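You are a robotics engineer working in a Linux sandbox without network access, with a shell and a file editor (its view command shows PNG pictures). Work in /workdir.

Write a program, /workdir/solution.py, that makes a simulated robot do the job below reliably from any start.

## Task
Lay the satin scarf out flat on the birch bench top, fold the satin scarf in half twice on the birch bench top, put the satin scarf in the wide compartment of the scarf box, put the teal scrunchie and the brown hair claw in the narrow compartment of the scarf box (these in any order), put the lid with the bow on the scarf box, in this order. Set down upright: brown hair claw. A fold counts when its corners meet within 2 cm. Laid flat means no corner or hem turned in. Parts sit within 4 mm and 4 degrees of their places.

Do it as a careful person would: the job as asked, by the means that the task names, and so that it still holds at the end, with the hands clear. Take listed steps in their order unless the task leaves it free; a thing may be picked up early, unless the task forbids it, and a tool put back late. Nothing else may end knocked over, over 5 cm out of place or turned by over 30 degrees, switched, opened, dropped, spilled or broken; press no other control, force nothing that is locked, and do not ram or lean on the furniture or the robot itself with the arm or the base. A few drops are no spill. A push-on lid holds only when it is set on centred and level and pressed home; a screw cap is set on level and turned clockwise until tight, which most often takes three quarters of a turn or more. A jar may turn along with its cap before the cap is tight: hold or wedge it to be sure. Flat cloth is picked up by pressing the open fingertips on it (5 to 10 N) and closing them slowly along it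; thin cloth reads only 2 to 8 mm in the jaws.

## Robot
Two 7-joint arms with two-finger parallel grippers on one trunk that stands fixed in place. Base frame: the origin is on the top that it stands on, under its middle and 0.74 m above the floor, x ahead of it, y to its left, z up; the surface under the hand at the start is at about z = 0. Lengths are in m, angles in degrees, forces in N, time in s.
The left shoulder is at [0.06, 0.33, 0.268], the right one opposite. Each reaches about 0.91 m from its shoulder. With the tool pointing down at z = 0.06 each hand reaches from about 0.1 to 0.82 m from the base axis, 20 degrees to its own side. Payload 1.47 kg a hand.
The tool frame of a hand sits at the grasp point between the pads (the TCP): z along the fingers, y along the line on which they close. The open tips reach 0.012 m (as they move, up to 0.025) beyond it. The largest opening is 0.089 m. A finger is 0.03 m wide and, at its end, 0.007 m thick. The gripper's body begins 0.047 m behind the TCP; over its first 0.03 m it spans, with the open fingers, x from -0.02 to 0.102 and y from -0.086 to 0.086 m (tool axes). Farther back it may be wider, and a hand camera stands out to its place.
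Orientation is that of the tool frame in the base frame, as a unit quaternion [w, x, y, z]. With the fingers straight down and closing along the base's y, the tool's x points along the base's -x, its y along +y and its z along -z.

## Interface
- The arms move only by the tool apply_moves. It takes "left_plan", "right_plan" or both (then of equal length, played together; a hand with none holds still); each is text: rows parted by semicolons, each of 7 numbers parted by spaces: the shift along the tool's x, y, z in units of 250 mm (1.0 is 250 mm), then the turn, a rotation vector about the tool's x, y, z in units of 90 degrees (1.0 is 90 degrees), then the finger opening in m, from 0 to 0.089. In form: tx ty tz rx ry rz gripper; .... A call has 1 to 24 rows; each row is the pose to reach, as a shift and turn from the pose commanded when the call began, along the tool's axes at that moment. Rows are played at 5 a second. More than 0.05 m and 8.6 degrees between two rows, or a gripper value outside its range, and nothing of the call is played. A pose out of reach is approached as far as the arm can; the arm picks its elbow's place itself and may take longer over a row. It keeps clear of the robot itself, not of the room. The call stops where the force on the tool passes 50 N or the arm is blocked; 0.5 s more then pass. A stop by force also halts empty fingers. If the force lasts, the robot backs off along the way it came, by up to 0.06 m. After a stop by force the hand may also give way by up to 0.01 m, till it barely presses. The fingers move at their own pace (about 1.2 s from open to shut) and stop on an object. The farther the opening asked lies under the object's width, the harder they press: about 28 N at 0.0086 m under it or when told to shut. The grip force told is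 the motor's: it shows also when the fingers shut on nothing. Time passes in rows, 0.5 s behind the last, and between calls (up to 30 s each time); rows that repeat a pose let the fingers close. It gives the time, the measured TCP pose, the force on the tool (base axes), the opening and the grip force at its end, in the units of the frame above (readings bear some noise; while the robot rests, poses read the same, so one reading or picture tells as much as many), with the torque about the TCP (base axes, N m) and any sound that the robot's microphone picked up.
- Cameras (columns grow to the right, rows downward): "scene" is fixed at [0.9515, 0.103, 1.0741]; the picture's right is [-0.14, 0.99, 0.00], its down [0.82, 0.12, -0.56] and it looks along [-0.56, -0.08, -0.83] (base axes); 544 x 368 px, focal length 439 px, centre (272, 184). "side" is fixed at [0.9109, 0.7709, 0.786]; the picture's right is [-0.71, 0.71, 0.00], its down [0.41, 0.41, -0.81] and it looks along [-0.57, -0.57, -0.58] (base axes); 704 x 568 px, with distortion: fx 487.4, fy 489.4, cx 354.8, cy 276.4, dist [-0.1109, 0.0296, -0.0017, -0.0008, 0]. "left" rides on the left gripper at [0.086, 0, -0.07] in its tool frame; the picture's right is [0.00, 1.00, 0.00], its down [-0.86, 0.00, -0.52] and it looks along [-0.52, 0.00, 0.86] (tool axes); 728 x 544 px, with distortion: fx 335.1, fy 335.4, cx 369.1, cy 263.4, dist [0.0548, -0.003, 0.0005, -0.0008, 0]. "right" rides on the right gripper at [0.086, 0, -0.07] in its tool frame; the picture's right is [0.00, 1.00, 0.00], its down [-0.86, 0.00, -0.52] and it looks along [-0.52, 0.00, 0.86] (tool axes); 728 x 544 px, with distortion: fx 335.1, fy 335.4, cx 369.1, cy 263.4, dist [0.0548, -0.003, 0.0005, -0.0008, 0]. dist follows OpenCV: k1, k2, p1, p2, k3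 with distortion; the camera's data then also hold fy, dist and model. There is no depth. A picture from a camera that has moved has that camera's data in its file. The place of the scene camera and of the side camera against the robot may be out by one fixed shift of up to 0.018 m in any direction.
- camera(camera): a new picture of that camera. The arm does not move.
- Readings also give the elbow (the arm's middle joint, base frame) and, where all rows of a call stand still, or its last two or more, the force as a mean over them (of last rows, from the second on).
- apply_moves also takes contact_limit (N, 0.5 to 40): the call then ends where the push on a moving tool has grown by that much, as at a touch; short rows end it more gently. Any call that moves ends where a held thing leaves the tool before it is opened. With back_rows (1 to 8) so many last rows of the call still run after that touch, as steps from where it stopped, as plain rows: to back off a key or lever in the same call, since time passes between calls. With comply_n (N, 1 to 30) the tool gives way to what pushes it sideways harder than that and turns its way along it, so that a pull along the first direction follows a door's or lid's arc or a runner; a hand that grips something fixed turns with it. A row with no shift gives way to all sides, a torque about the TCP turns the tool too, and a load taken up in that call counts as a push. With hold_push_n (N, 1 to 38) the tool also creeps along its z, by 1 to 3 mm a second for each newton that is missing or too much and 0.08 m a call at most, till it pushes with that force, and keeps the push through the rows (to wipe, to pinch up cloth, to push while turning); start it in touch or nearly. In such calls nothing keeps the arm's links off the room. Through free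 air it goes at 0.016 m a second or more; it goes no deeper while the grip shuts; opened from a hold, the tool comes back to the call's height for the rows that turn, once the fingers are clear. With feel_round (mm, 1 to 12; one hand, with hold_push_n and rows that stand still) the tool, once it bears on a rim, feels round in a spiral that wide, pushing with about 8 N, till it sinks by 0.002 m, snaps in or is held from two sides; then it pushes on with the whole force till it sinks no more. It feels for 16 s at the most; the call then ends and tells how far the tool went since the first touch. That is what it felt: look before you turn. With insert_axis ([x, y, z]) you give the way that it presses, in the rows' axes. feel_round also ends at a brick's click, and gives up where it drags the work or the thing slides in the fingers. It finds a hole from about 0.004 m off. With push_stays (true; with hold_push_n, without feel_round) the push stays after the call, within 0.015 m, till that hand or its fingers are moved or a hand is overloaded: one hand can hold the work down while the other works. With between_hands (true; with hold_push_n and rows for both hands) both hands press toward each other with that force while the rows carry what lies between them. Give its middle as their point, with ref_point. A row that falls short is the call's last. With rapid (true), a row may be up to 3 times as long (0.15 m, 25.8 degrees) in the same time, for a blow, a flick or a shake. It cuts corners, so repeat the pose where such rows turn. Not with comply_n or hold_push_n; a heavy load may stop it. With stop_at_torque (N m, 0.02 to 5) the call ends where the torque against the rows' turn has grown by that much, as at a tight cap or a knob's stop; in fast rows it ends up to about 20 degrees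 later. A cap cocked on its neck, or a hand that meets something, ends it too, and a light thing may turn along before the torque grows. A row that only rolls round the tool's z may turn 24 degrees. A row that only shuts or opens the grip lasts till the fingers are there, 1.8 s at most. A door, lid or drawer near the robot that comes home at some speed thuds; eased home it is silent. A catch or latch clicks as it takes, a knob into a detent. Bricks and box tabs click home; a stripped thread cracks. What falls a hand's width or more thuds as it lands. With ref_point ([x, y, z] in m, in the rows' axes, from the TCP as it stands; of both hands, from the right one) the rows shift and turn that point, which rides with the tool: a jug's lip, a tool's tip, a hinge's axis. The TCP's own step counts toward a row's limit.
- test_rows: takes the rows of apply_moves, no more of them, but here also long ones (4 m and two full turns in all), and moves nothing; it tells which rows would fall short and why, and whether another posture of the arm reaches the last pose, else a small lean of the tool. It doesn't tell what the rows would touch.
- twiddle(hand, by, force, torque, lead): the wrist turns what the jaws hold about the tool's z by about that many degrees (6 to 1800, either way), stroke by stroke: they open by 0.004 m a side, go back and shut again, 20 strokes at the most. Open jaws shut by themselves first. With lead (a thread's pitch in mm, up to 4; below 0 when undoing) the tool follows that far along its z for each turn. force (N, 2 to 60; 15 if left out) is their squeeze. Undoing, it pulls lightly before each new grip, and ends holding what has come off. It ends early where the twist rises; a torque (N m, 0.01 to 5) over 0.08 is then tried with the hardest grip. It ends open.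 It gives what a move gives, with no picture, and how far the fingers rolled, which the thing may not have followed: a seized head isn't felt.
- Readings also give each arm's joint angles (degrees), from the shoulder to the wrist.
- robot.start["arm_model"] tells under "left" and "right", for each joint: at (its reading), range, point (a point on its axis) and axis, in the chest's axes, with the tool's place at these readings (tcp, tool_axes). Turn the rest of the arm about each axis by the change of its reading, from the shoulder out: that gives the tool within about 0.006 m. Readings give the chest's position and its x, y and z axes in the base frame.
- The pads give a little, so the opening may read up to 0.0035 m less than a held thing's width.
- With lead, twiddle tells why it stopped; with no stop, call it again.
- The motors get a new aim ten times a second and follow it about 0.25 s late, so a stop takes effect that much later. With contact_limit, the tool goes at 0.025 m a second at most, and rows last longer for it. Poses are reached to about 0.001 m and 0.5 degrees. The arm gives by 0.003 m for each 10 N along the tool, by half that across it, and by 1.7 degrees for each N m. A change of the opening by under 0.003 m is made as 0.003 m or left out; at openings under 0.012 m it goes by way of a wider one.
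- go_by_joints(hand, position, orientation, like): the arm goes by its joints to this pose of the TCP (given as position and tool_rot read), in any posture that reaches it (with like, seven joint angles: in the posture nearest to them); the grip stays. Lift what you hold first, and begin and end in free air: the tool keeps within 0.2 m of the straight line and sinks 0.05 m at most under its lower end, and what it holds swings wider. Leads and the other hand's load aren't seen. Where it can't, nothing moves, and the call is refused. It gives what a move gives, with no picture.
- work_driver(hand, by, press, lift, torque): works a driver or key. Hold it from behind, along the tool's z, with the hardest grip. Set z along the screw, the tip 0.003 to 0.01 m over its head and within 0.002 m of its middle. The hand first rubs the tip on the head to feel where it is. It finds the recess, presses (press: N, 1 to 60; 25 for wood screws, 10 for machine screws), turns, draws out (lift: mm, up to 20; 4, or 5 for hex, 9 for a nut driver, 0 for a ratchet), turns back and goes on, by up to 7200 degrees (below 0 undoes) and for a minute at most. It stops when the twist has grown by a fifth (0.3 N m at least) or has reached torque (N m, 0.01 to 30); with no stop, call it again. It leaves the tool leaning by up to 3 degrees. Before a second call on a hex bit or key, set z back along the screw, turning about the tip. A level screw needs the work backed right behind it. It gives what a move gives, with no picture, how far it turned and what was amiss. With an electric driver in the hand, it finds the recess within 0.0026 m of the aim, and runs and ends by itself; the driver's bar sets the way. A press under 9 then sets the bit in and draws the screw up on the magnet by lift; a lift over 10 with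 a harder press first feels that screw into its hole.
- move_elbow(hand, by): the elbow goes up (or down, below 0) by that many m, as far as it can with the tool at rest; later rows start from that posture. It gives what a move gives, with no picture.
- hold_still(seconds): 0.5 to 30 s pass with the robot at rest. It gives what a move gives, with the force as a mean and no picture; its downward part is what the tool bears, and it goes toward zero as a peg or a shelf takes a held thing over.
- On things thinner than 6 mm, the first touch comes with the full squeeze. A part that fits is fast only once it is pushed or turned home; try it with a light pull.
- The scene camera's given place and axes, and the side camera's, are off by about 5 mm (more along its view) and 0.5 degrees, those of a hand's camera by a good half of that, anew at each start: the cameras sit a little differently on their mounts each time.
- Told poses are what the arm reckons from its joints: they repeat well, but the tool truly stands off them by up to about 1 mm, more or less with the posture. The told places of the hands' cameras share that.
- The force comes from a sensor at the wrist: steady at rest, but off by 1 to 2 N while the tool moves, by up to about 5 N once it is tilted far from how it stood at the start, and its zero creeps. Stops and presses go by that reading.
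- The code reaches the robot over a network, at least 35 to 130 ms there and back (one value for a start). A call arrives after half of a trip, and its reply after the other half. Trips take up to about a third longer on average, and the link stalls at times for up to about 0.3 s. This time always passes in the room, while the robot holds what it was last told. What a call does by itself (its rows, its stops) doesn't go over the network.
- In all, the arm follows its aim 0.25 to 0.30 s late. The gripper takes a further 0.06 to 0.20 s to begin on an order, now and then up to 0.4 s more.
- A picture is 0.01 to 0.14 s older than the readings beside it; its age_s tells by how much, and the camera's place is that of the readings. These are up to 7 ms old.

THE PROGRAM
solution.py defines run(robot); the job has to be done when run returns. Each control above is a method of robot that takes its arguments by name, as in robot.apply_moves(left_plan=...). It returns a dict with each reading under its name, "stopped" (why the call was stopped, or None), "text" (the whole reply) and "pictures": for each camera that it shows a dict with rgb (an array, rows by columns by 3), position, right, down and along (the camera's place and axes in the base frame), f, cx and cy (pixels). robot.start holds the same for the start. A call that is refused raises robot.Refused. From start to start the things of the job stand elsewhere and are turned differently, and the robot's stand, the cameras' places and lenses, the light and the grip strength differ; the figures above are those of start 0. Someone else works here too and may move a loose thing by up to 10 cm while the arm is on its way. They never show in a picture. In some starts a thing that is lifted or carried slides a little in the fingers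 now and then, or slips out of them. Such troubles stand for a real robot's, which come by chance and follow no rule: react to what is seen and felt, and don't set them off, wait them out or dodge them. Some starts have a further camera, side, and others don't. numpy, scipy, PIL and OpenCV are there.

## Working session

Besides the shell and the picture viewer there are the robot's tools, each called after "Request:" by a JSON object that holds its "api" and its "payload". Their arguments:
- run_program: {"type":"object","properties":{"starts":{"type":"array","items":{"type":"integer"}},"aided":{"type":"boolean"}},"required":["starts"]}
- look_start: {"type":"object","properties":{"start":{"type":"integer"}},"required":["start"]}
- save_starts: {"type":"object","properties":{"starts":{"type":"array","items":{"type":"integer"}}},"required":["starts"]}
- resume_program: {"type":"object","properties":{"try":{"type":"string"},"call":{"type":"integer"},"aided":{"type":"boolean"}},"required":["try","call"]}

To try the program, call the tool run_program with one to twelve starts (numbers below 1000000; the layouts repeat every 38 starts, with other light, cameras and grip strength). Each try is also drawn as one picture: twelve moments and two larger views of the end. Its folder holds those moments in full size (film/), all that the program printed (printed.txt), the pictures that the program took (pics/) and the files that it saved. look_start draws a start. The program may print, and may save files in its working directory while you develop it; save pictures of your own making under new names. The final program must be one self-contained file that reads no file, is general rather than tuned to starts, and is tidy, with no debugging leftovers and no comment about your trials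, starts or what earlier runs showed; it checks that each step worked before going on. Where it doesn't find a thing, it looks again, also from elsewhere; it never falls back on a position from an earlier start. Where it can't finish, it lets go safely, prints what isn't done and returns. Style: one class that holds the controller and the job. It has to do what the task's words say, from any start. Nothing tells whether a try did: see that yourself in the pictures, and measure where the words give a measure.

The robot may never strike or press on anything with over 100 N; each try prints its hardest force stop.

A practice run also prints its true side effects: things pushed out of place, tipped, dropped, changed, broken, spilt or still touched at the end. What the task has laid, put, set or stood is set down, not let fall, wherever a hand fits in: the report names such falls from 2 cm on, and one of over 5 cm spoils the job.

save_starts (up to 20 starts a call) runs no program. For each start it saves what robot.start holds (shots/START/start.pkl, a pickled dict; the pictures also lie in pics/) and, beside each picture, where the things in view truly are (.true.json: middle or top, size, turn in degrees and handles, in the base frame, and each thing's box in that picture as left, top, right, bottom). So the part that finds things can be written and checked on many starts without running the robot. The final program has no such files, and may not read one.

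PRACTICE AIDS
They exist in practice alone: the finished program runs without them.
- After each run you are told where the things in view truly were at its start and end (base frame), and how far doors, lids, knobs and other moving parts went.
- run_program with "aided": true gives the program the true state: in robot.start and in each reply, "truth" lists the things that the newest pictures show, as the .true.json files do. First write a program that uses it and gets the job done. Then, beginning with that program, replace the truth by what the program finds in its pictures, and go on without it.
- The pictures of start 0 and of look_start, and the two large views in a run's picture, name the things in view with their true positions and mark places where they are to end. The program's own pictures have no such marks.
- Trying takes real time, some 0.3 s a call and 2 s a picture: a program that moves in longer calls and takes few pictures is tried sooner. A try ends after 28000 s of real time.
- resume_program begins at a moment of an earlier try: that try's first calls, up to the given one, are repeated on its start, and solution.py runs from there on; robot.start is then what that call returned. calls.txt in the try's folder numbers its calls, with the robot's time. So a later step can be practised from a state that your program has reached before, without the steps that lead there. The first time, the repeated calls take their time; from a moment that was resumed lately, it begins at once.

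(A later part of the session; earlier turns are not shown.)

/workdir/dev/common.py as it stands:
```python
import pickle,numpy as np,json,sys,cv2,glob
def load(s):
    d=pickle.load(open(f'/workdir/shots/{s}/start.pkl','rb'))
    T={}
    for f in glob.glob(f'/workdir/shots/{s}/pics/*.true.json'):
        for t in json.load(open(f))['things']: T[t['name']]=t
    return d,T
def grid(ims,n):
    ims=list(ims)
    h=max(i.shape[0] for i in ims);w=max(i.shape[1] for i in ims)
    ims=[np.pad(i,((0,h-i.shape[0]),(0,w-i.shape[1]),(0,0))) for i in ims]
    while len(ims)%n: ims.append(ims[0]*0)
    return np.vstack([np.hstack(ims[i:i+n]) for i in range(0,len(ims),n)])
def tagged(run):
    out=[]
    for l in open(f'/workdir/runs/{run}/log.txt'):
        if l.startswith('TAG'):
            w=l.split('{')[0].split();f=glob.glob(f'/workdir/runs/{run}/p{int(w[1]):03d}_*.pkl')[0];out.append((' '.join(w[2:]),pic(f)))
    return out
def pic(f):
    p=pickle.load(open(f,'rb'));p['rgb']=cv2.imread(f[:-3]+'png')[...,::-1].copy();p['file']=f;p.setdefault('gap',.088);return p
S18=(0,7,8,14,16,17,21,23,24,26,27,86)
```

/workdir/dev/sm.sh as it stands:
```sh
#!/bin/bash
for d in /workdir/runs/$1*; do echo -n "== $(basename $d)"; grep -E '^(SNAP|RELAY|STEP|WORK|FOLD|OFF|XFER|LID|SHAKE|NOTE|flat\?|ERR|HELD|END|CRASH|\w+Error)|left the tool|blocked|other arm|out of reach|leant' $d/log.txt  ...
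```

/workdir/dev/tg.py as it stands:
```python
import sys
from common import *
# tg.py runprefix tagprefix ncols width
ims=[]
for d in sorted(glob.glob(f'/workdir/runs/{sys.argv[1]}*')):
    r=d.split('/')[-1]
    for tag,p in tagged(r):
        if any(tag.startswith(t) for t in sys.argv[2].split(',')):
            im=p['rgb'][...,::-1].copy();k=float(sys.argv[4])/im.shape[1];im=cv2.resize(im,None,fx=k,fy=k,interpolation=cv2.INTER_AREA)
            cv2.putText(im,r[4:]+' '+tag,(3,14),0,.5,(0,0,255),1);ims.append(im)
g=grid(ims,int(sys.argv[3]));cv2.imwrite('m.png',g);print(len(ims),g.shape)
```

```bash
cd /workdir/dev; cat src/g_fold.py src/h_job.py; cat e15.py
```

```text
    # ---- Folding. Both hands lift the scarf by its middle line, so that its halves hang together, and lay it down so.

    def fold_lays(self, layers):
        """The lays that end a fold, each with the cost of the step that follows it."""
        hang, lays = (SCARF - FOLD_BITE[layers]) / 2 + 0.003, []
        for ahead in way(self.work_turn + np.arange(0, 360, 90)):
            lay = Lay(self.work_place + 0.11 * ahead, ahead, 0.0, hang, 0.19, lean=15, drag=0.04 + 0.03 * layers)
            middle = lay.end - (hang - SCARF / 4) * ahead
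            if layers == 1:
                half = middle + np.array([[-1, -2], [1, -2], [1, 2], [-1, 2]]) @ [ahead, leftward(ahead)] * SCARF / 4
                cost = min(self.easiest({hand: self.pinch_poses(*grip) for hand, grip in grips.items()})[0]
                           for grips in self.fold_grips(half, 2))
            else:
                cost = self.plan_boxing(middle + SCARF / 4 * ahead, -ahead)[0]
            lays.append((cost / 2, lay))
        return lays

    @staticmethod
    def fold_grips(corners, layers):
        """The pairs of grips, by hand, on a line that halves two long sides."""
        for ring in (np.roll(corners, edge, axis=0) for edge in range(4)):
            near, far = ring[:2], ring[:1:-1]
            if length(far - near).min() > 0.75 * SCARF:
                ends, across = (near + far) / 2, unit(np.sum(far - near, axis=0))
                places = ends + FOLD_INSET[layers] * unit(ends[::-1] - ends)
                yield {hand: (place, across) for hand, place in zip(HANDS, places)}

    def plan_fold(self, outline, layers):
        """The cost, the grip poses by hand and the lay of the easiest fold."""
        lays, plans = self.fold_lays(layers), []
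        for grips in self.fold_grips(self.corners_of(outline), layers):
            turns = [wrap(heading(lay.ahead) - heading(grips["left"][1]), 180) for _, lay in lays]
            plans.append(self.plan_carry(grips, [(cost + 0.02 * abs(turn), lay._replace(turn=turn))
                                                 for turn, (cost, lay) in zip(turns, lays)]))
        return min(plans, key=lambda plan: plan[0], default=(np.inf, None, None))

    def halves(self, hand):
        """How far the cloth reaches over the bench to either side of a hand that has lifted its middle a little."""
        picture, steps = self.picture(hand), np.arange(0.07, 0.19, 0.001)
        ridge = unit(self.aim[OTHER[hand]][:2] - self.aim[hand][:2])
        starts = self.aim[hand][:2] + np.linspace(-0.005, 0.02, 7)[:, None, None] * ridge
        lines = [starts + side * steps[:, None] * leftward(ridge) for side in (1, -1)]
        teal = np.array([self.sampled(picture, self.teal(picture), places, 0.002)[0] > 0.5 for places in lines])
        return np.median((teal * steps).max(axis=2), axis=1)

    def held_evenly(self, layers, tolerance):
        """Whether the hands have taken up all layers, and as much cloth from one side as from the other."""
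        if not all(0.0009 < self.gap(hand) < 0.006 for hand in HANDS):
            return False
        self.move({hand: shifted(self.aim[hand], z=0.05 - 0.016 * layers) for hand in HANDS}, step=0.01)
        halves = np.array([self.halves(hand) for hand in HANDS])
        return np.ptp(halves, axis=1).max() < tolerance and halves.mean(axis=1).max() < (SCARF - FOLD_BITE[layers]) / 2 + 0.014

    def put_back(self, poses, bite):
        """Lower the pinched cloth and smooth the pleat out again."""
        self.move({hand: shifted(poses[hand], z=0.0005) for hand in poses}, step=0.012, contact_limit=10)
        self.slide_jaws(list(poses), np.arange(0.014, min(bite + 0.025, OPEN), 0.008))

    def fold(self, outline, layers):
        """Fold the scarf in half; gives its new outline."""
        for tolerance in (0.009, 0.01, 0.012, 0.014):
            strain, poses, lay = self.plan_fold(outline, layers)
            if strain > 3 * MAX_STRAIN:
                break
            self.pinch(poses, FOLD_BITE[layers], push=6 + 2 * layers)
            if self.held_evenly(layers, tolerance):
                self.carry(poses, lay, stretch=0.99)
                self.fold_ways.append(heading(-lay.ahead))
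                outline = self.look_at_scarf()[0]
                break
            self.put_back(poses, FOLD_BITE[layers])
            outline = self.look_at_scarf()[0]
        if not self.is_folded(outline, layers):
            raise Unfinished("the corners of a fold do not meet")
        return outline

    def is_folded(self, outline, times):
        """Whether the outline is the oblong of a scarf folded so many times."""
        corners = self.corners_of(outline)
        excess = np.sort(length(corners - np.roll(corners, 1, axis=0))) - SCARF / np.array([2, 2, times, times])
        share = self.area(outline) * 2**times / SCARF**2
        return abs(share - 1) < 0.03 + 0.03 * times and -0.022 < excess.min() < excess.max() < 0.014

    # ---- The folded scarf goes into the box, hanging from the middle of its last crease.

    def plan_boxing(self, crease, inward):
        hang, lays = SCARF / 2 - CREASE_DEPTH + 0.008, []
        for ahead in way(self.places["box"][3] + np.arange(0, 360, 90)):
            turn = wrap(heading(-ahead) - heading(inward))
            end = self.in_box(WIDE_MIDDLE) + (hang - SCARF / 4 + 0.003) * ahead
            lays.append((0.003 * abs(turn), Lay(end, ahead, turn, hang, 0.23, FLOOR + 0.003, 10)))
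        return self.plan_carry({"left": (crease + CREASE_DEPTH * inward, inward)}, lays)

    def lift_into_box(self, outline):
        corners = self.corners_of(outline)
        sides = np.roll(corners, -1, axis=0) - corners
        edge = np.argmax(leftward(sides) @ way(self.fold_ways[-1]))
        inward = leftward(unit(sides[edge]))
        _, poses, lay = self.plan_boxing(corners[edge] + sides[edge] / 2, inward)
        ploughing = {hand: poses[hand] + pose((0, 0), 0.001, 0, -CREASE_LEAN * inward) for hand in poses}
        if self.pinch(ploughing, CREASE_BITE, sweep=inward, push=12):
            self.carry(poses, lay, opening=0.016)

    def box_scarf(self):
        outline = self.fold(self.fold(self.lay_flat(), 1), 2)
        for _ in range(3):
            self.lift_into_box(outline)
            outline = self.look_at_scarf()[0]
            if not self.is_folded(outline, 2):
                break
            if outside(outline, self.in_box(WIDE_MIDDLE), self.places["box"][3], (0.21, 0.21)).max() < 0.008:
                return
        raise Unfinished("the scarf does not lie folded in the wide compartment")

    # ---- Carrying the claw, the scrunchie and the lid

    def plan_bring(self, name, goal, height, hands=HANDS):
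        """The strain, hand and path that grip a thing, carry it with its foot at a height and set it down at a pose."""
        thing, choices = self.places[name], []
        start = pose(*self.placed(thing, [0, 0, GRIP_HEIGHT[name]]), thing[3], thing[4:])
        for start[3] in range(0, 180, 30) if name == "scrunchie" else [thing[3]]:
            path = np.zeros((7, 6))
            path[1:, :2] = np.linspace(start[:2], goal[:2], 5)[[0, 1, 2, 3, 4, 4]]
            path[2:5, 0] = np.maximum(path[2:5, 0], 0.34)
            path[1:, 2] = GRIP_HEIGHT[name] + np.r_[[height] * 5, goal[2]]
            path[1:, 3] = start[3] + wrap(goal[3] - start[3], 180) * np.array([0, 0, 0.5, 1, 1, 1])
            path[0], path[1, 4:] = start, start[4:]
            for lean in range(-30, 31, 10):
                leaning = np.c_[np.zeros((7, 4)), lean * way(path[:, 3])]
                choices.append((0.1 * abs(lean), shifted(path + leaning, z=TIP_HALF_WIDTH * np.sin(np.radians(abs(lean))))))
        strain, paths = min((self.easiest({hand: choices}) for hand in hands), key=lambda plan: plan[0])
        return strain, *next(iter(paths.items()))

    def bring(self, name, goal, height):
        """Take a located thing and carry it till it is over a pose. Gives the hand and its pose for setting it down."""
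        seen = self.places[name]
        strain, hand, path = self.plan_bring(name, goal, height)
        if strain > 3 * MAX_STRAIN:
            raise Unfinished(f"the {name} is out of reach")
        self.travel({hand: shifted(path[0], z=0.07)}, JAWS_FOR[name])
        now = self.spot(name, self.picture(hand))
        if now is None or length(now[:2] - seen[:2]) > 0.01:
            raise Unfinished(f"the {name} has moved")
        self.move({hand: shifted(path[0], z=0.032)})
        if not self.move({hand: path[0]}, step=0.005, contact_limit=8) and self.aim[hand][2] > path[0, 2] + 0.006:
            raise Unfinished(f"the fingers do not get down beside the {name}")
        self.set_jaws([hand], 0.0)
        carried = self.grips(hand, name) and self.move({hand: path[1:-1]})
        if not (carried and self.grips(hand, name)):
            if self.grips(hand, name):
                self.move({hand: path[1]})
                self.set_down(hand, name, path[0])
            raise Unfinished(f"the {name} did not come along")
        return hand, path[-1]

    def grips(self, hand, name):
        return 0.0009 < self.gap(hand) < 0.03 if name == "scrunchie" else 0.01 < self.gap(hand) < 0.035

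    def set_down(self, hand, name, end):
        self.move({hand: shifted(end, z=min(0.015, self.aim[hand][2] - end[2]))})
        self.move({hand: shifted(end, z=-0.001)}, step=0.004, contact_limit=4)
        self.set_jaws([hand], JAWS_FOR[name] - 0.01)
        self.move({hand: shifted(self.aim[hand], z=0.05)})

    def put_in_narrow(self, name, side):
        """Put the claw or the scrunchie in one half of the narrow compartment, unless it is there."""
        def there():
            return outside(self.locate(name)[:2], self.in_box(NARROW_MIDDLE), self.places["box"][3], (0.04, 0.18)) < 0

        self.locate("box")
        if not there():
            goal = pose(self.in_box(NARROW_MIDDLE, 0.046 * side), FLOOR + 0.001, self.places["box"][3])
            hand, end = self.bring(name, goal, SIZE["box"][2] + 0.012)
            self.set_down(hand, name, end)
            if not there():
                raise Unfinished(f"the {name} is not in the narrow compartment")

    # ---- The lid

    def choose_work_area(self):
        """The square of free bench, the lid aside, that suits both arms best."""
        middles = np.mgrid[0.3:0.48:0.01, -0.26:0.16:0.01].reshape(2, -1).T
        best = (np.inf,)
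        for turn in range(-45, 45, 15):
            room = self.room(oblong(middles, turn, (SCARF, SCARF)), ["box"]).min(axis=1)
            cost = (4000 * over(0.055, room) ** 2 + 0.02 * abs(turn)
                    + 300 * (middles[:, 0] - 0.41) ** 2 + 100 * (middles[:, 1] + 0.03) ** 2)
            if cost.min() < best[0]:
                best = (cost.min(), middles[cost.argmin()], turn)
        _, self.work_place, self.work_turn = best

    def move_lid(self, suits, height):
        """Set the lid down at the nearest free place that suits."""
        middles, choices = MAP[::4, ::4].reshape(-1, 2), []
        to_bases = np.min([length(middles - base[:2]) for base in self.shoulder.values()], axis=0)
        for turn in range(0, 180, 45):
            feet = oblong(middles, turn, SIZE["lid"][:2])
            room = self.room(feet, ["box"]).min(axis=1)
            cost = length(middles - self.places["lid"][:2]) + 10 * over(0.05, room) + 3 * over(0.42, to_bases)
            free = (room > 0.02) & (to_bases > 0.3) & suits(feet)
            choices += [(cost[i], pose(middles[i], 0, turn)) for i in np.flatnonzero(free)]
        for _, goal in sorted(choices, key=lambda choice: choice[0])[:400]:
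            if self.plan_bring("lid", goal, height)[0] < MAX_STRAIN:
                hand, end = self.bring("lid", goal, height)
                self.set_down(hand, "lid", end)
                self.places["lid"] = goal
                return
        raise Unfinished("there is no free place for the lid")

    def make_room(self):
        def clear(feet, margin=0.06):
            return outside(feet, self.work_place, self.work_turn, (SCARF, SCARF)).min(axis=-1) > margin

        def lid_clear():
            lid = self.locate("lid")
            return clear(oblong(lid[:2], lid[3], SIZE["lid"][:2]), 0.04) and lid[2] < 0.006

        self.choose_work_area()
        if not lid_clear():
            self.move_lid(clear, 0.08)
            if not lid_clear():
                raise Unfinished("the lid is in the way")

    def seat_lid(self, hand, end):
        """Hook one corner of the lid over the box and draw it in, which squares the box with it; then lower the rest."""
        box = self.places["box"]
        meant = pose(box[:2], SIZE["box"][2] - SKIRT + self.aim[hand][2] - end[2], box[3] + 90)
        held = self.exact_pose("lid", self.picture(hand), meant)
        if held is not None:
            end = end + meant - held
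        axes = way(box[3] + np.array([0, 90]))
        axes *= np.where(axes @ self.front_edge[0] < 0, -1, 1)[:, None]
        corner, tilt = axes.sum(axis=0), np.degrees(0.013 / SIZE["box"][:2]) @ axes
        self.move({hand: end + pose(0.003 * corner, SKIRT + 0.02, 0, tilt)})
        steps = ((0.003, SKIRT + 0.003, 1), (-0.005, SKIRT + 0.003, 1), (-0.0035, SKIRT + 0.003, 1), (-0.0035, 0.004, 0))
        self.move({hand: [end + pose(out * corner, z, 0, share * tilt) for out, z, share in steps]}, step=0.003, contact_limit=7)
        self.set_down(hand, "lid", shifted(end, -0.0035 * corner, -0.002))
        self.places["lid"] = pose(box[:2], SIZE["box"][2] - SKIRT, box[3] + 90)

    def lid_is_on(self):
        lid, box = self.locate("lid"), self.places["box"]
        return length(lid[:2] - box[:2]) < 0.025 and abs(lid[2] + SKIRT - SIZE["box"][2]) < 0.004 and length(lid[4:]) < 1.2

    def put_lid_on(self):
        def lid_off_box():
            lid, box = self.places["lid"], self.places["box"]
            return outside(oblong(lid[:2], lid[3], SIZE["lid"][:2]), box[:2], box[3], SIZE["box"][:2]).min() > 0

        def seat():
            return pose(self.places["box"][:2], SIZE["box"][2] - SKIRT, self.places["box"][3] + 90)

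        if self.lid_is_on():
            return
        height = SIZE["box"][2] + 0.02
        if not lid_off_box() or self.plan_bring("lid", seat(), height)[0] > MAX_STRAIN / 2:
            self.move_lid(lambda feet: length(feet.mean(axis=1) - self.work_place) < 0.05, height)
        self.locate("box")
        self.locate("lid")
        self.seat_lid(*self.bring("lid", seat(), height))
        if not self.lid_is_on():
            raise Unfinished("the lid does not sit on the box")

    # ---- The job

    def release(self):
        """Set down whatever is held right where it is, open the hands and draw them back."""
        for hand in HANDS:
            if self.opening[hand] == 0 and self.gap(hand) > 0.0009:
                self.move({hand: shifted(self.aim[hand], z=0.01 - self.aim[hand][2])}, step=0.005, contact_limit=4)
        self.set_jaws(HANDS, 0.05)
        self.travel({})

    def attempt(self, step, *arguments):
        """Do a step; gives what went wrong, or None."""
        try:
            step(*arguments)
        except (Unfinished, self.robot.Refused) as trouble:
            return str(trouble)
        return None

    def steps(self):
        return [("find the things", 2, self.survey),
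                ("make room on the bench", 5, self.make_room),
                ("lay out, fold and box the scarf", 5, self.box_scarf),
                ("put the hair claw in the box", 6, self.put_in_narrow, "claw", 1),
                ("put the scrunchie in the box", 6, self.put_in_narrow, "scrunchie", -1),
                ("put the lid on", 7, self.put_lid_on)]

    def run(self):
        steps = self.steps()
        for number, (_, tries, *step) in enumerate(steps):
            for failures in range(tries):
                self.unrest = min(failures, 3)
                trouble = self.attempt(*step)
                if trouble is None:
                    break
                self.attempt(self.release)
            else:
                print(f"Not done ({trouble}):", "; ".join(later[0] for later in steps[number:]))
                return
        self.attempt(self.travel, {})
        print("Done: the folded scarf, the scrunchie and the hair claw are in the box, and the lid is on.")


def run(robot):
    ScarfJob(robot).run()


JOB=[];CAP=520
class Cap(Exception): pass
def mm(v): return str(np.int32(np.round(np.array(v)*1e3)).tolist()).replace(',','')
class Dev(ScarfJob):
    def tc(s): return np.array(s.robot.T['satin scarf']['own_corners'])
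    def errs(s): return np.sort([length(a-b) for a,b in itertools.combinations(s.tc(),2)])
    def snap(s,u):
        C=s.tc()[s.I,:2];C=C-C.mean(0);return mm(C@u)+mm(C@leftward(u))+'z'+mm(s.robot.T['satin scarf']['top_z'])
    def lies_flat(s,o):
        log('flat?',round(s.area(o)/.1225,2));r=super().lies_flat(o)
        if s.robot.t>CAP-(60 if r else 85): raise Cap
        return r
    def withdraw(s,g): log('NOTE wd#%d'%s.robot.n,*[h for h in HANDS if s.wound_up(h)]);super().withdraw(g)
    def shake_out(s,o): super().shake_out(o);log('SHAKE',*s.got)
    def slide_jaws(s,*a,**k):
        if k: log('NOTE jam')
        super().slide_jaws(*a,**k)
    def pinch(s,poses,*a,**k):
        r=super().pinch(poses,*a,**k);s.got=['%.1f'%(s.gap(h)*1e3) for h in poses]
        if len(r)<len(poses) or k.get('push',0)>5: log('HELD',*s.got)
        return r
    def close(s,tag,d): s.look_down(s.scarf_place,d);log('TAG',s.robot.n,tag)
    def plan_fold(s,o,layers):
        r=c,P,lay=super().plan_fold(o,layers)
        if P and s.folding:
            u=way(heading(lay.ahead)-lay.turn);C=s.tc()[:,:2];C=C-C.mean(0);top=C@u<0;s.u=u
            if layers==1: s.I=np.argsort(2*(C@leftward(u)>0)+~top);s.tops=top
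            else: s.I=np.argsort(2*~top+(s.tops!=top))
            M=np.mean([p[:2] for p in P.values()],0)
            log('FOLD',layers,'t=%.0f #%d'%(s.robot.t,s.robot.n),int(heading(lay.ahead)),int(lay.turn),'%.1f'%c,'off',mm((M-s.tc()[:,:2].mean(0))@u))
        return r
    def halves(s,h):
        r=super().halves(h);log('TAG',s.robot.n,'half');log('SNAP',mm(r if leftward(s.aim[OTHER[h]][:2]-s.aim[h][:2])@s.u<0 else r[::-1]));return r
    def is_folded(s,o,n):
        r=super().is_folded(o,n);c=s.corners_of(o)
        log('ERR',r,mm(s.errs()[[1,5][n-1]]),mm(length(c-np.roll(c,1,0))),round(s.area(o)*2**n/.1225,2),s.snap(way(s.fold_ways[-1])) if s.fold_ways else '')
        s.close('fold%d %s'%(n+(not s.folding),mm(s.errs()[[1,5][n-1]])),.42-.1*n);return r
    def fold(s,o,n):
        s.folding=1
        try: return super().fold(o,n)
        finally: s.folding=0
    def lift_into_box(s,o): log('XFER #%d'%s.robot.n);super().lift_into_box(o)
def main(robot,start):
    j=Dev(robot);JOB.append(j);j.folding=0
    j.survey()
    for _ in range(3):
        if j.attempt(j.make_room) is None: break
    try:
        while robot.t<CAP-170:
            r=j.attempt(j.box_scarf);log('STEP',r or 'ok','t=%.0f'%robot.t)
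            if r: j.attempt(j.release)
    except Cap: pass
```

```bash
cd /workdir/dev; ./sm.sh 023 'out of reach, approached as far as the arm can: row 1( /|$)'; python3 tg.py 023 fold2,fold3 6 320
```

```text
== 023_start534A.26 A.97 
 FOLD 1 t=97 #58 180 0 3.6 off 1 HELD .8 1.5 
 FOLD 1 t=114 #68 180 4 3.1 off 1 HELD 1.5 2.0 [144 139][141 138] ERR True 14 [343 170 348 171] .96 [3 -10 8 0][170 175 -178 -167]z23 
 FOLD 2 t=143 #84 -90 0 4.2 off 4 HELD 2.8 2.4 [142 140][145 139] NOTE wd#98 ERR True 56 [173 186 159 174] 1.06 [-2 13 -2 -9][-19 11 32 -24]z28 
 XFER #103 HELD 2.8 ERR True 69 [175 187 170 176] 1.06 [-13 -1 12 1][-19 6 40 -28]z36 | ok t=206 A.26 SHAKE 2.0 A.52 A.59 A.68 A.97 A.99 
 FOLD 1 t=369 #198 180 -3 3.7 off 0 HELD 2.0 2.0 [139 143][141 144] ERR True 9 [167 357 168 344] .98 [6 -3 -1 -1][172 172 -168 -175]z17 
 FOLD 2 t=399 #215 -90 1 4.1 off 1 NOTE jam HELD 2.4 2.4 [143 140][138 138] NOTE wd#229 ERR True 34 [168 176 174 178] 1.03 [12 11 -4 -20][3 7 -4 -6]z22 
 XFER #236 HELD 2.8 ERR True 28 [177 166 156 156] .96 [-16 9 5 2][-7 6 -1 2]z36 | ok t=467 END t=467 wall=2477 
== 023_start537A.28 A.32 A.43 LOSTr#79 A.48 A.45 A.47 SHAKE 1.6 A.4 LOSTr#142 A.59 A.99 
 FOLD 1 t=324 #165 90 -5 3.3 off 0 HELD 1.6 1.9 [143 143][143 139] ERR True 9 [356 171 345 174] 1.0 [8 10 -5 -12][174 173 -171 -177]z15 
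 FOLD 2 t=356 #184 0 2 6.7 off 3 HELD 2.6 3.2 [141 139][145 135] 
 FOLD 2 t=380 #198 0 3 9.4 off 1 HELD 3.5 3.2 [141 140][132 138] ERR True 23 [172 171 166 180] 1.03 [-9 9 8 -7][9 -4 -7 2]z26 
 XFER #215 HELD 3.2 ERR True 19 [172 173 176 179] 1.03 [-11 6 4 1][7 0 -5 -2]z27 | ok t=436 END t=436 wall=2477 
== 023_start539A.4 A.7 A.99 
 FOLD 1 t=116 #68 90 5 3.6 off -1 HELD 1.5 1.9 [142 142][140 141] ERR True 15 [354 169 349 174] 1.0 [6 1 -5 -3][172 177 -172 -177]z17 
 FOLD 2 t=147 #86 0 0 9.2 off -1 HELD 3.7 3.0 [147 140][134 148] NOTE wd#98 
 FOLD 2 t=172 #101 -90 89 7.8 off 0 NOTE jam HELD 3.7 11.1 NOTE wd#111 
 FOLD 2 t=200 #114 0 1 1.6 off 1 HELD 3.7 3.3 [140 141][135 133] ERR False 62 [173 176 176 187] 1.1 [12 16 13 -40][-13 -6 0 17]z21 | the corners of a fold do not meet t=229 A.28 SHAKE 2.2 A.3 A.55 A.64 A.65 A.96 A.99 
 FOLD 1 t=440 #238 90 0 3.4 off 0 HELD .4 1.9 
 FOLD 1 t=462 #250 90 4 3.4 off 0 HELD 1.5 1.9 [144 143][142 142] ERR True 13 [174 356 171 347] 1.01 [1 -6 2 3][171 177 -175 -173]z18 
 FOLD 2 t=489 #266 -90 89 7.2 off 0 HELD 2.2 3.3 [141 140][135 138] REACH#279 NOTE wd#280 ERR True 21 [163 178 172 178] 1.04 [-5 8 5 -8][-9 0 9 -1]z25 
 XFER #287 HELD 2.2 ERR True 31 [186 175 179 177] 1.08 [-21 8 7 6][-7 2 5 0]z43 | ok t=550 END t=550 wall=2999 
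== 023_start540A.26 NOTE jam A.83 A.9 A.97 A.95 A.99 
 FOLD 1 t=266 #142 150 -4 4.9 off 1 HELD 1.6 1.6 [140 143][145 140] ERR True 15 [171 358 169 348] 1.0 [11 -4 -3 -4][175 173 -173 -174]z15 
 FOLD 2 t=296 #161 -120 2 19.8 off 2 ERR False 349 [171 358 169 348] 2.0 [11 -4 -4 -3][175 173 -174 -173]z15 | the corners of a fold do not meet t=298 A.5 SHAKE 2.1 A.38 A.82 A.93 A.91 END t=445 wall=2032 
== 023_start544A.35 A.6 A.99 
 FOLD 1 t=127 #74 45 0 1.9 off 1 HELD 1.6 1.6 [149 148][145 143] ERR True 23 [353 175 352 173] 1.0 [4 3 7 -13][181 169 -170 -180]z19 
 FOLD 2 t=156 #92 135 0 4.4 off -7 HELD 2.9 2.9 [132 153][135 152] NOTE wd#104 
 FOLD 2 t=181 #107 135 -4 4.0 off -2 HELD 2.3 3.2 [130 146][128 151] NOTE wd#119 
 FOLD 2 t=208 #122 135 -6 4.1 off -1 HELD 2.9 2.9 [138 131][130 137] ERR True 43 [179 173 176 177] 1.04 [-1 14 11 -24][-11 7 15 -10]z28 
 XFER #139 NOTE jam HELD 2.3 ERR False 40 [175 145 169 186] 1.01 [-13 10 11 -8][-18 9 15 -6]z43 | the scarf does not lie folded in the wide compartment t=265 A.25 SHAKE 2.9 A.49 A.5 A.5 NOTE wd#219 right SHAKE 2.3 A.41 LOSTr#247 A.38 END t=457 wall=2409 
== 023_start546A.31 A.76 A.76 A.7 A.97 
 FOLD 1 t=180 #97 45 -1 2.8 off 1 HELD 1.7 1.7 [146 138][142 142] ERR True 11 [356 168 356 171] .99 [8 1 -2 -7][180 172 -172 -179]z14 
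 FOLD 2 t=207 #114 135 1 5.9 off -2 HELD 3.7 2.7 [150 138][136 139] NOTE wd#127 
 FOLD 2 t=236 #132 135 2 5.6 off -1 MEET#133 NOTE wd#133 MEET#134 HELD 2.7 3.1 [145 135][135 127] NOTE wd#148 
 FOLD 2 t=273 #153 135 0 5.5 off -1 HELD 3.1 3.1 [146 136][136 136] NOTE wd#166 ERR True 15 [179 174 174 173] 1.0 [2 1 6 -8][-3 4 2 -3]z26 
 XFER #171 NOTE wd#171 left HELD 3.1 ERR True 35 [178 174 182 175] 1.07 [-17 7 6 4][-16 8 3 4]z26 | ok t=334 A.27 SHAKE 1.7 A.34 A.32 A.39 END t=446 wall=2362 
== 023_start548A.33 A.79 A.98 
 FOLD 1 t=120 #71 0 0 3.5 off 1 HELD 2.0 1.6 [148 141][140 136] ERR True 16 [356 167 353 162] 1.0 [-5 -14 7 10][167 180 -176 -172]z18 
 FOLD 2 t=148 #88 -90 -3 26.4 off 3 ERR False 356 [356 167 353 162] 2.01 [7 10 -13 -4][-176 -172 180 167]z18 | the corners of a fold do not meet t=150 A.5 SHAKE 2.8 A.41 LOSTl#121 A.56 A.59 A.33 LOSTl#170 SHAKE 1.2 A.29 LOSTl#180 A.45 A.48 LOSTl#219 A.82 END t=447 wall=2446 
== 023_start549A.33 A.72 A.67 A.64 A.64 SHAKE 1.9 A.52 A.83 A.57 A.88 NOTE wd#153 NOTE wd#174 A.89 A.64 NOTE wd#197 NOTE wd#210 A.77 A.75 END t=465 wall=2421 
== 023_start552A.23 A.87 A.96 A.98 
 FOLD 1 t=168 #91 0 4 3.4 off 0 HELD 1.5 2.0 [141 143][139 143] ERR True 13 [352 168 347 171] .99 [3 -9 4 1][173 175 -177 -170]z17 
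 FOLD 2 t=196 #108 -90 0 2.6 off 0 ERR False 351 [352 168 347 171] 1.99 [4 1 -9 3][-177 -170 175 173]z17 | the corners of a fold do not meet t=198 A.5 SHAKE 1.5 A.65 A.8 LOSTr#144 A.99 
 FOLD 1 t=305 #158 0 -2 3.4 off 0 HELD 1.5 1.5 [144 141][145 141] ERR True 10 [357 171 345 167] 1.0 [-8 -8 13 3][171 176 -173 -173]z15 
 FOLD 2 t=336 #175 90 -2 22.7 off -2 ERR False 350 [357 171 345 167] 1.99 [-8 -8 3 13][171 176 -173 -173]z15 | the corners of a fold do not meet t=337 A.5 SHAKE 2.0 A.63 A.82 A.96 END t=441 wall=2081 
== 023_start553A.31 A.71 A.91 A.98 
 FOLD 1 t=154 #85 45 3 1.3 off 0 HELD 1.5 2.0 [141 140][141 137] ERR True 12 [358 167 348 176] 1.0 [8 -4 0 -4][172 177 -176 -173]z18 
 FOLD 2 t=182 #104 135 0 4.9 off -1 NOTE jam HELD 2.7 2.7 [141 150][140 137] NOTE wd#117 
 FOLD 2 t=210 #120 135 0 4.7 off 2 MEET#121 NOTE wd#121 NOTE jam HELD 2.7 2.7 [142 145][138 138] ERR True 24 [181 173 173 174] 1.04 [0 13 -3 -10][-12 7 5 0]z24 
 XFER #141 NOTE jam HELD 2.4 ERR False 21 [182 177 185 161] 1.11 [-5 11 -3 -3][-13 1 6 6]z27 | the scarf does not lie folded in the wide compartment t=276 A.28 SHAKE 1.5 A.39 A.7 A.97 
 FOLD 1 t=371 #204 135 -4 2.3 off -1 HELD 1.5 1.5 [143 139][138 145] ERR True 13 [169 352 174 355] .98 [-2 -6 8 0][169 180 -179 -171]z17 
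 FOLD 2 t=398 #220 -135 -2 8.4 off -3 HELD 3.6 3.2 [142 141][137 137] ERR True 25 [167 171 174 180] 1.03 [-11 9 2 0][-9 4 8 -3]z29 
 XFER #237 NOTE jam HELD 1.0 ERR False 148 [168 174 128 161] 1.02 [29 -10 -48 28][-41 84 16 -58]z59 | the scarf does not lie folded in the wide compartment t=455 END t=458 wall=2527 
== 023_start556A.36 A.93 A.98 
 FOLD 1 t=105 #61 -45 1 2.5 off -1 HELD 2.0 2.0 [143 139][145 154] 
 FOLD 1 t=125 #75 135 3 2.5 off 1 HELD 1.6 1.6 [140 144][154 143] 
 FOLD 1 t=143 #88 135 4 2.5 off 1 HELD 2.0 1.6 [138 143][154 144] ERR True 11 [169 354 175 348] 1.0 [6 -3 -2 -1][170 175 -176 -169]z30 
 FOLD 2 t=166 #104 -135 1 1.9 off 2 HELD 2.3 2.9 [141 142][139 157] NOTE wd#116 
 FOLD 2 t=194 #119 -135 2 9.4 off 5 HELD 2.3 2.3 [124 149][129 157] NOTE wd#130 
 FOLD 2 t=220 #133 -135 0 1.1 off 4 HELD 2.9 2.9 [115 147][120 150] NOTE wd#145 
 FOLD 2 t=247 #148 -135 0 1.9 off 4 HELD 3.6 2.9 [124 142][123 146] NOTE wd#160 ERR False 320 [171 331 173 316] 1.86 [3 -4 1 0][157 161 -159 -159]z27 | the corners of a fold do not meet t=276 A.46 SHAKE 2.3 A.25 A.49 A.97 A.99 
 FOLD 1 t=404 #230 135 -1 2.3 off 1 HELD 2.0 2.0 [144 138][149 143] ERR True 9 [169 348 169 346] .99 [0 -3 6 -3][171 171 -172 -170]z46 
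 FOLD 2 t=430 #246 -135 -1 1.8 off -1 MEET#249 HELD 2.9 3.6 [138 148][148 126] MEET#258 NOTE wd#259 
 FOLD 2 t=457 #262 -135 0 11.1 off 2 HELD 2.3 2.9 [108 111][112 113] NOTE wd#275 ERR True 34 [177 172 177 162] 1.04 [-3 9 -6 0][-22 7 2 12]z44 
 XFER #280 NOTE jam HELD 2.3 ERR True 54 [169 175 177 172] 1.06 [-2 1 -3 4][-16 33 -14 -3]z43 | ok t=517 END t=517 wall=2865 
== 023_start559A.4 A.86 A.91 A.97 
 FOLD 1 t=153 #86 0 1 3.4 off 1 HELD 1.6 2.0 [142 139][138 151] 
 FOLD 1 t=172 #100 0 1 3.4 off 0 HELD 1.6 1.6 [142 139][140 151] 
 FOLD 1 t=191 #113 0 0 3.3 off 0 HELD 2.0 2.0 [142 138][140 150] ERR True 78 [359 167 343 166] .99 [15 -60 27 19][174 154 -166 -162]z17 
 FOLD 2 t=217 #129 -90 -1 4.2 off 7 HELD 3.6 2.9 [136 147][136 143] 
 FOLD 2 t=240 #143 -90 1 3.6 off 8 HELD 3.2 2.9 [136 143][135 140] NOTE wd#156 ERR True 84 [175 170 182 175] 1.04 [28 23 4 -56][-1 -4 9 -4]z23 
 XFER #162 HELD 2.9 ERR True 21 [177 175 173 169] 1.02 [-8 11 -1 -2][-1 -8 1 8]z38 | ok t=300 A.25 SHAKE 2.0 A.5 A.92 LOSTl#213 A.99 A.99 A.98 END t=463 wall=2241 
26 (1195, 1920, 3)
```

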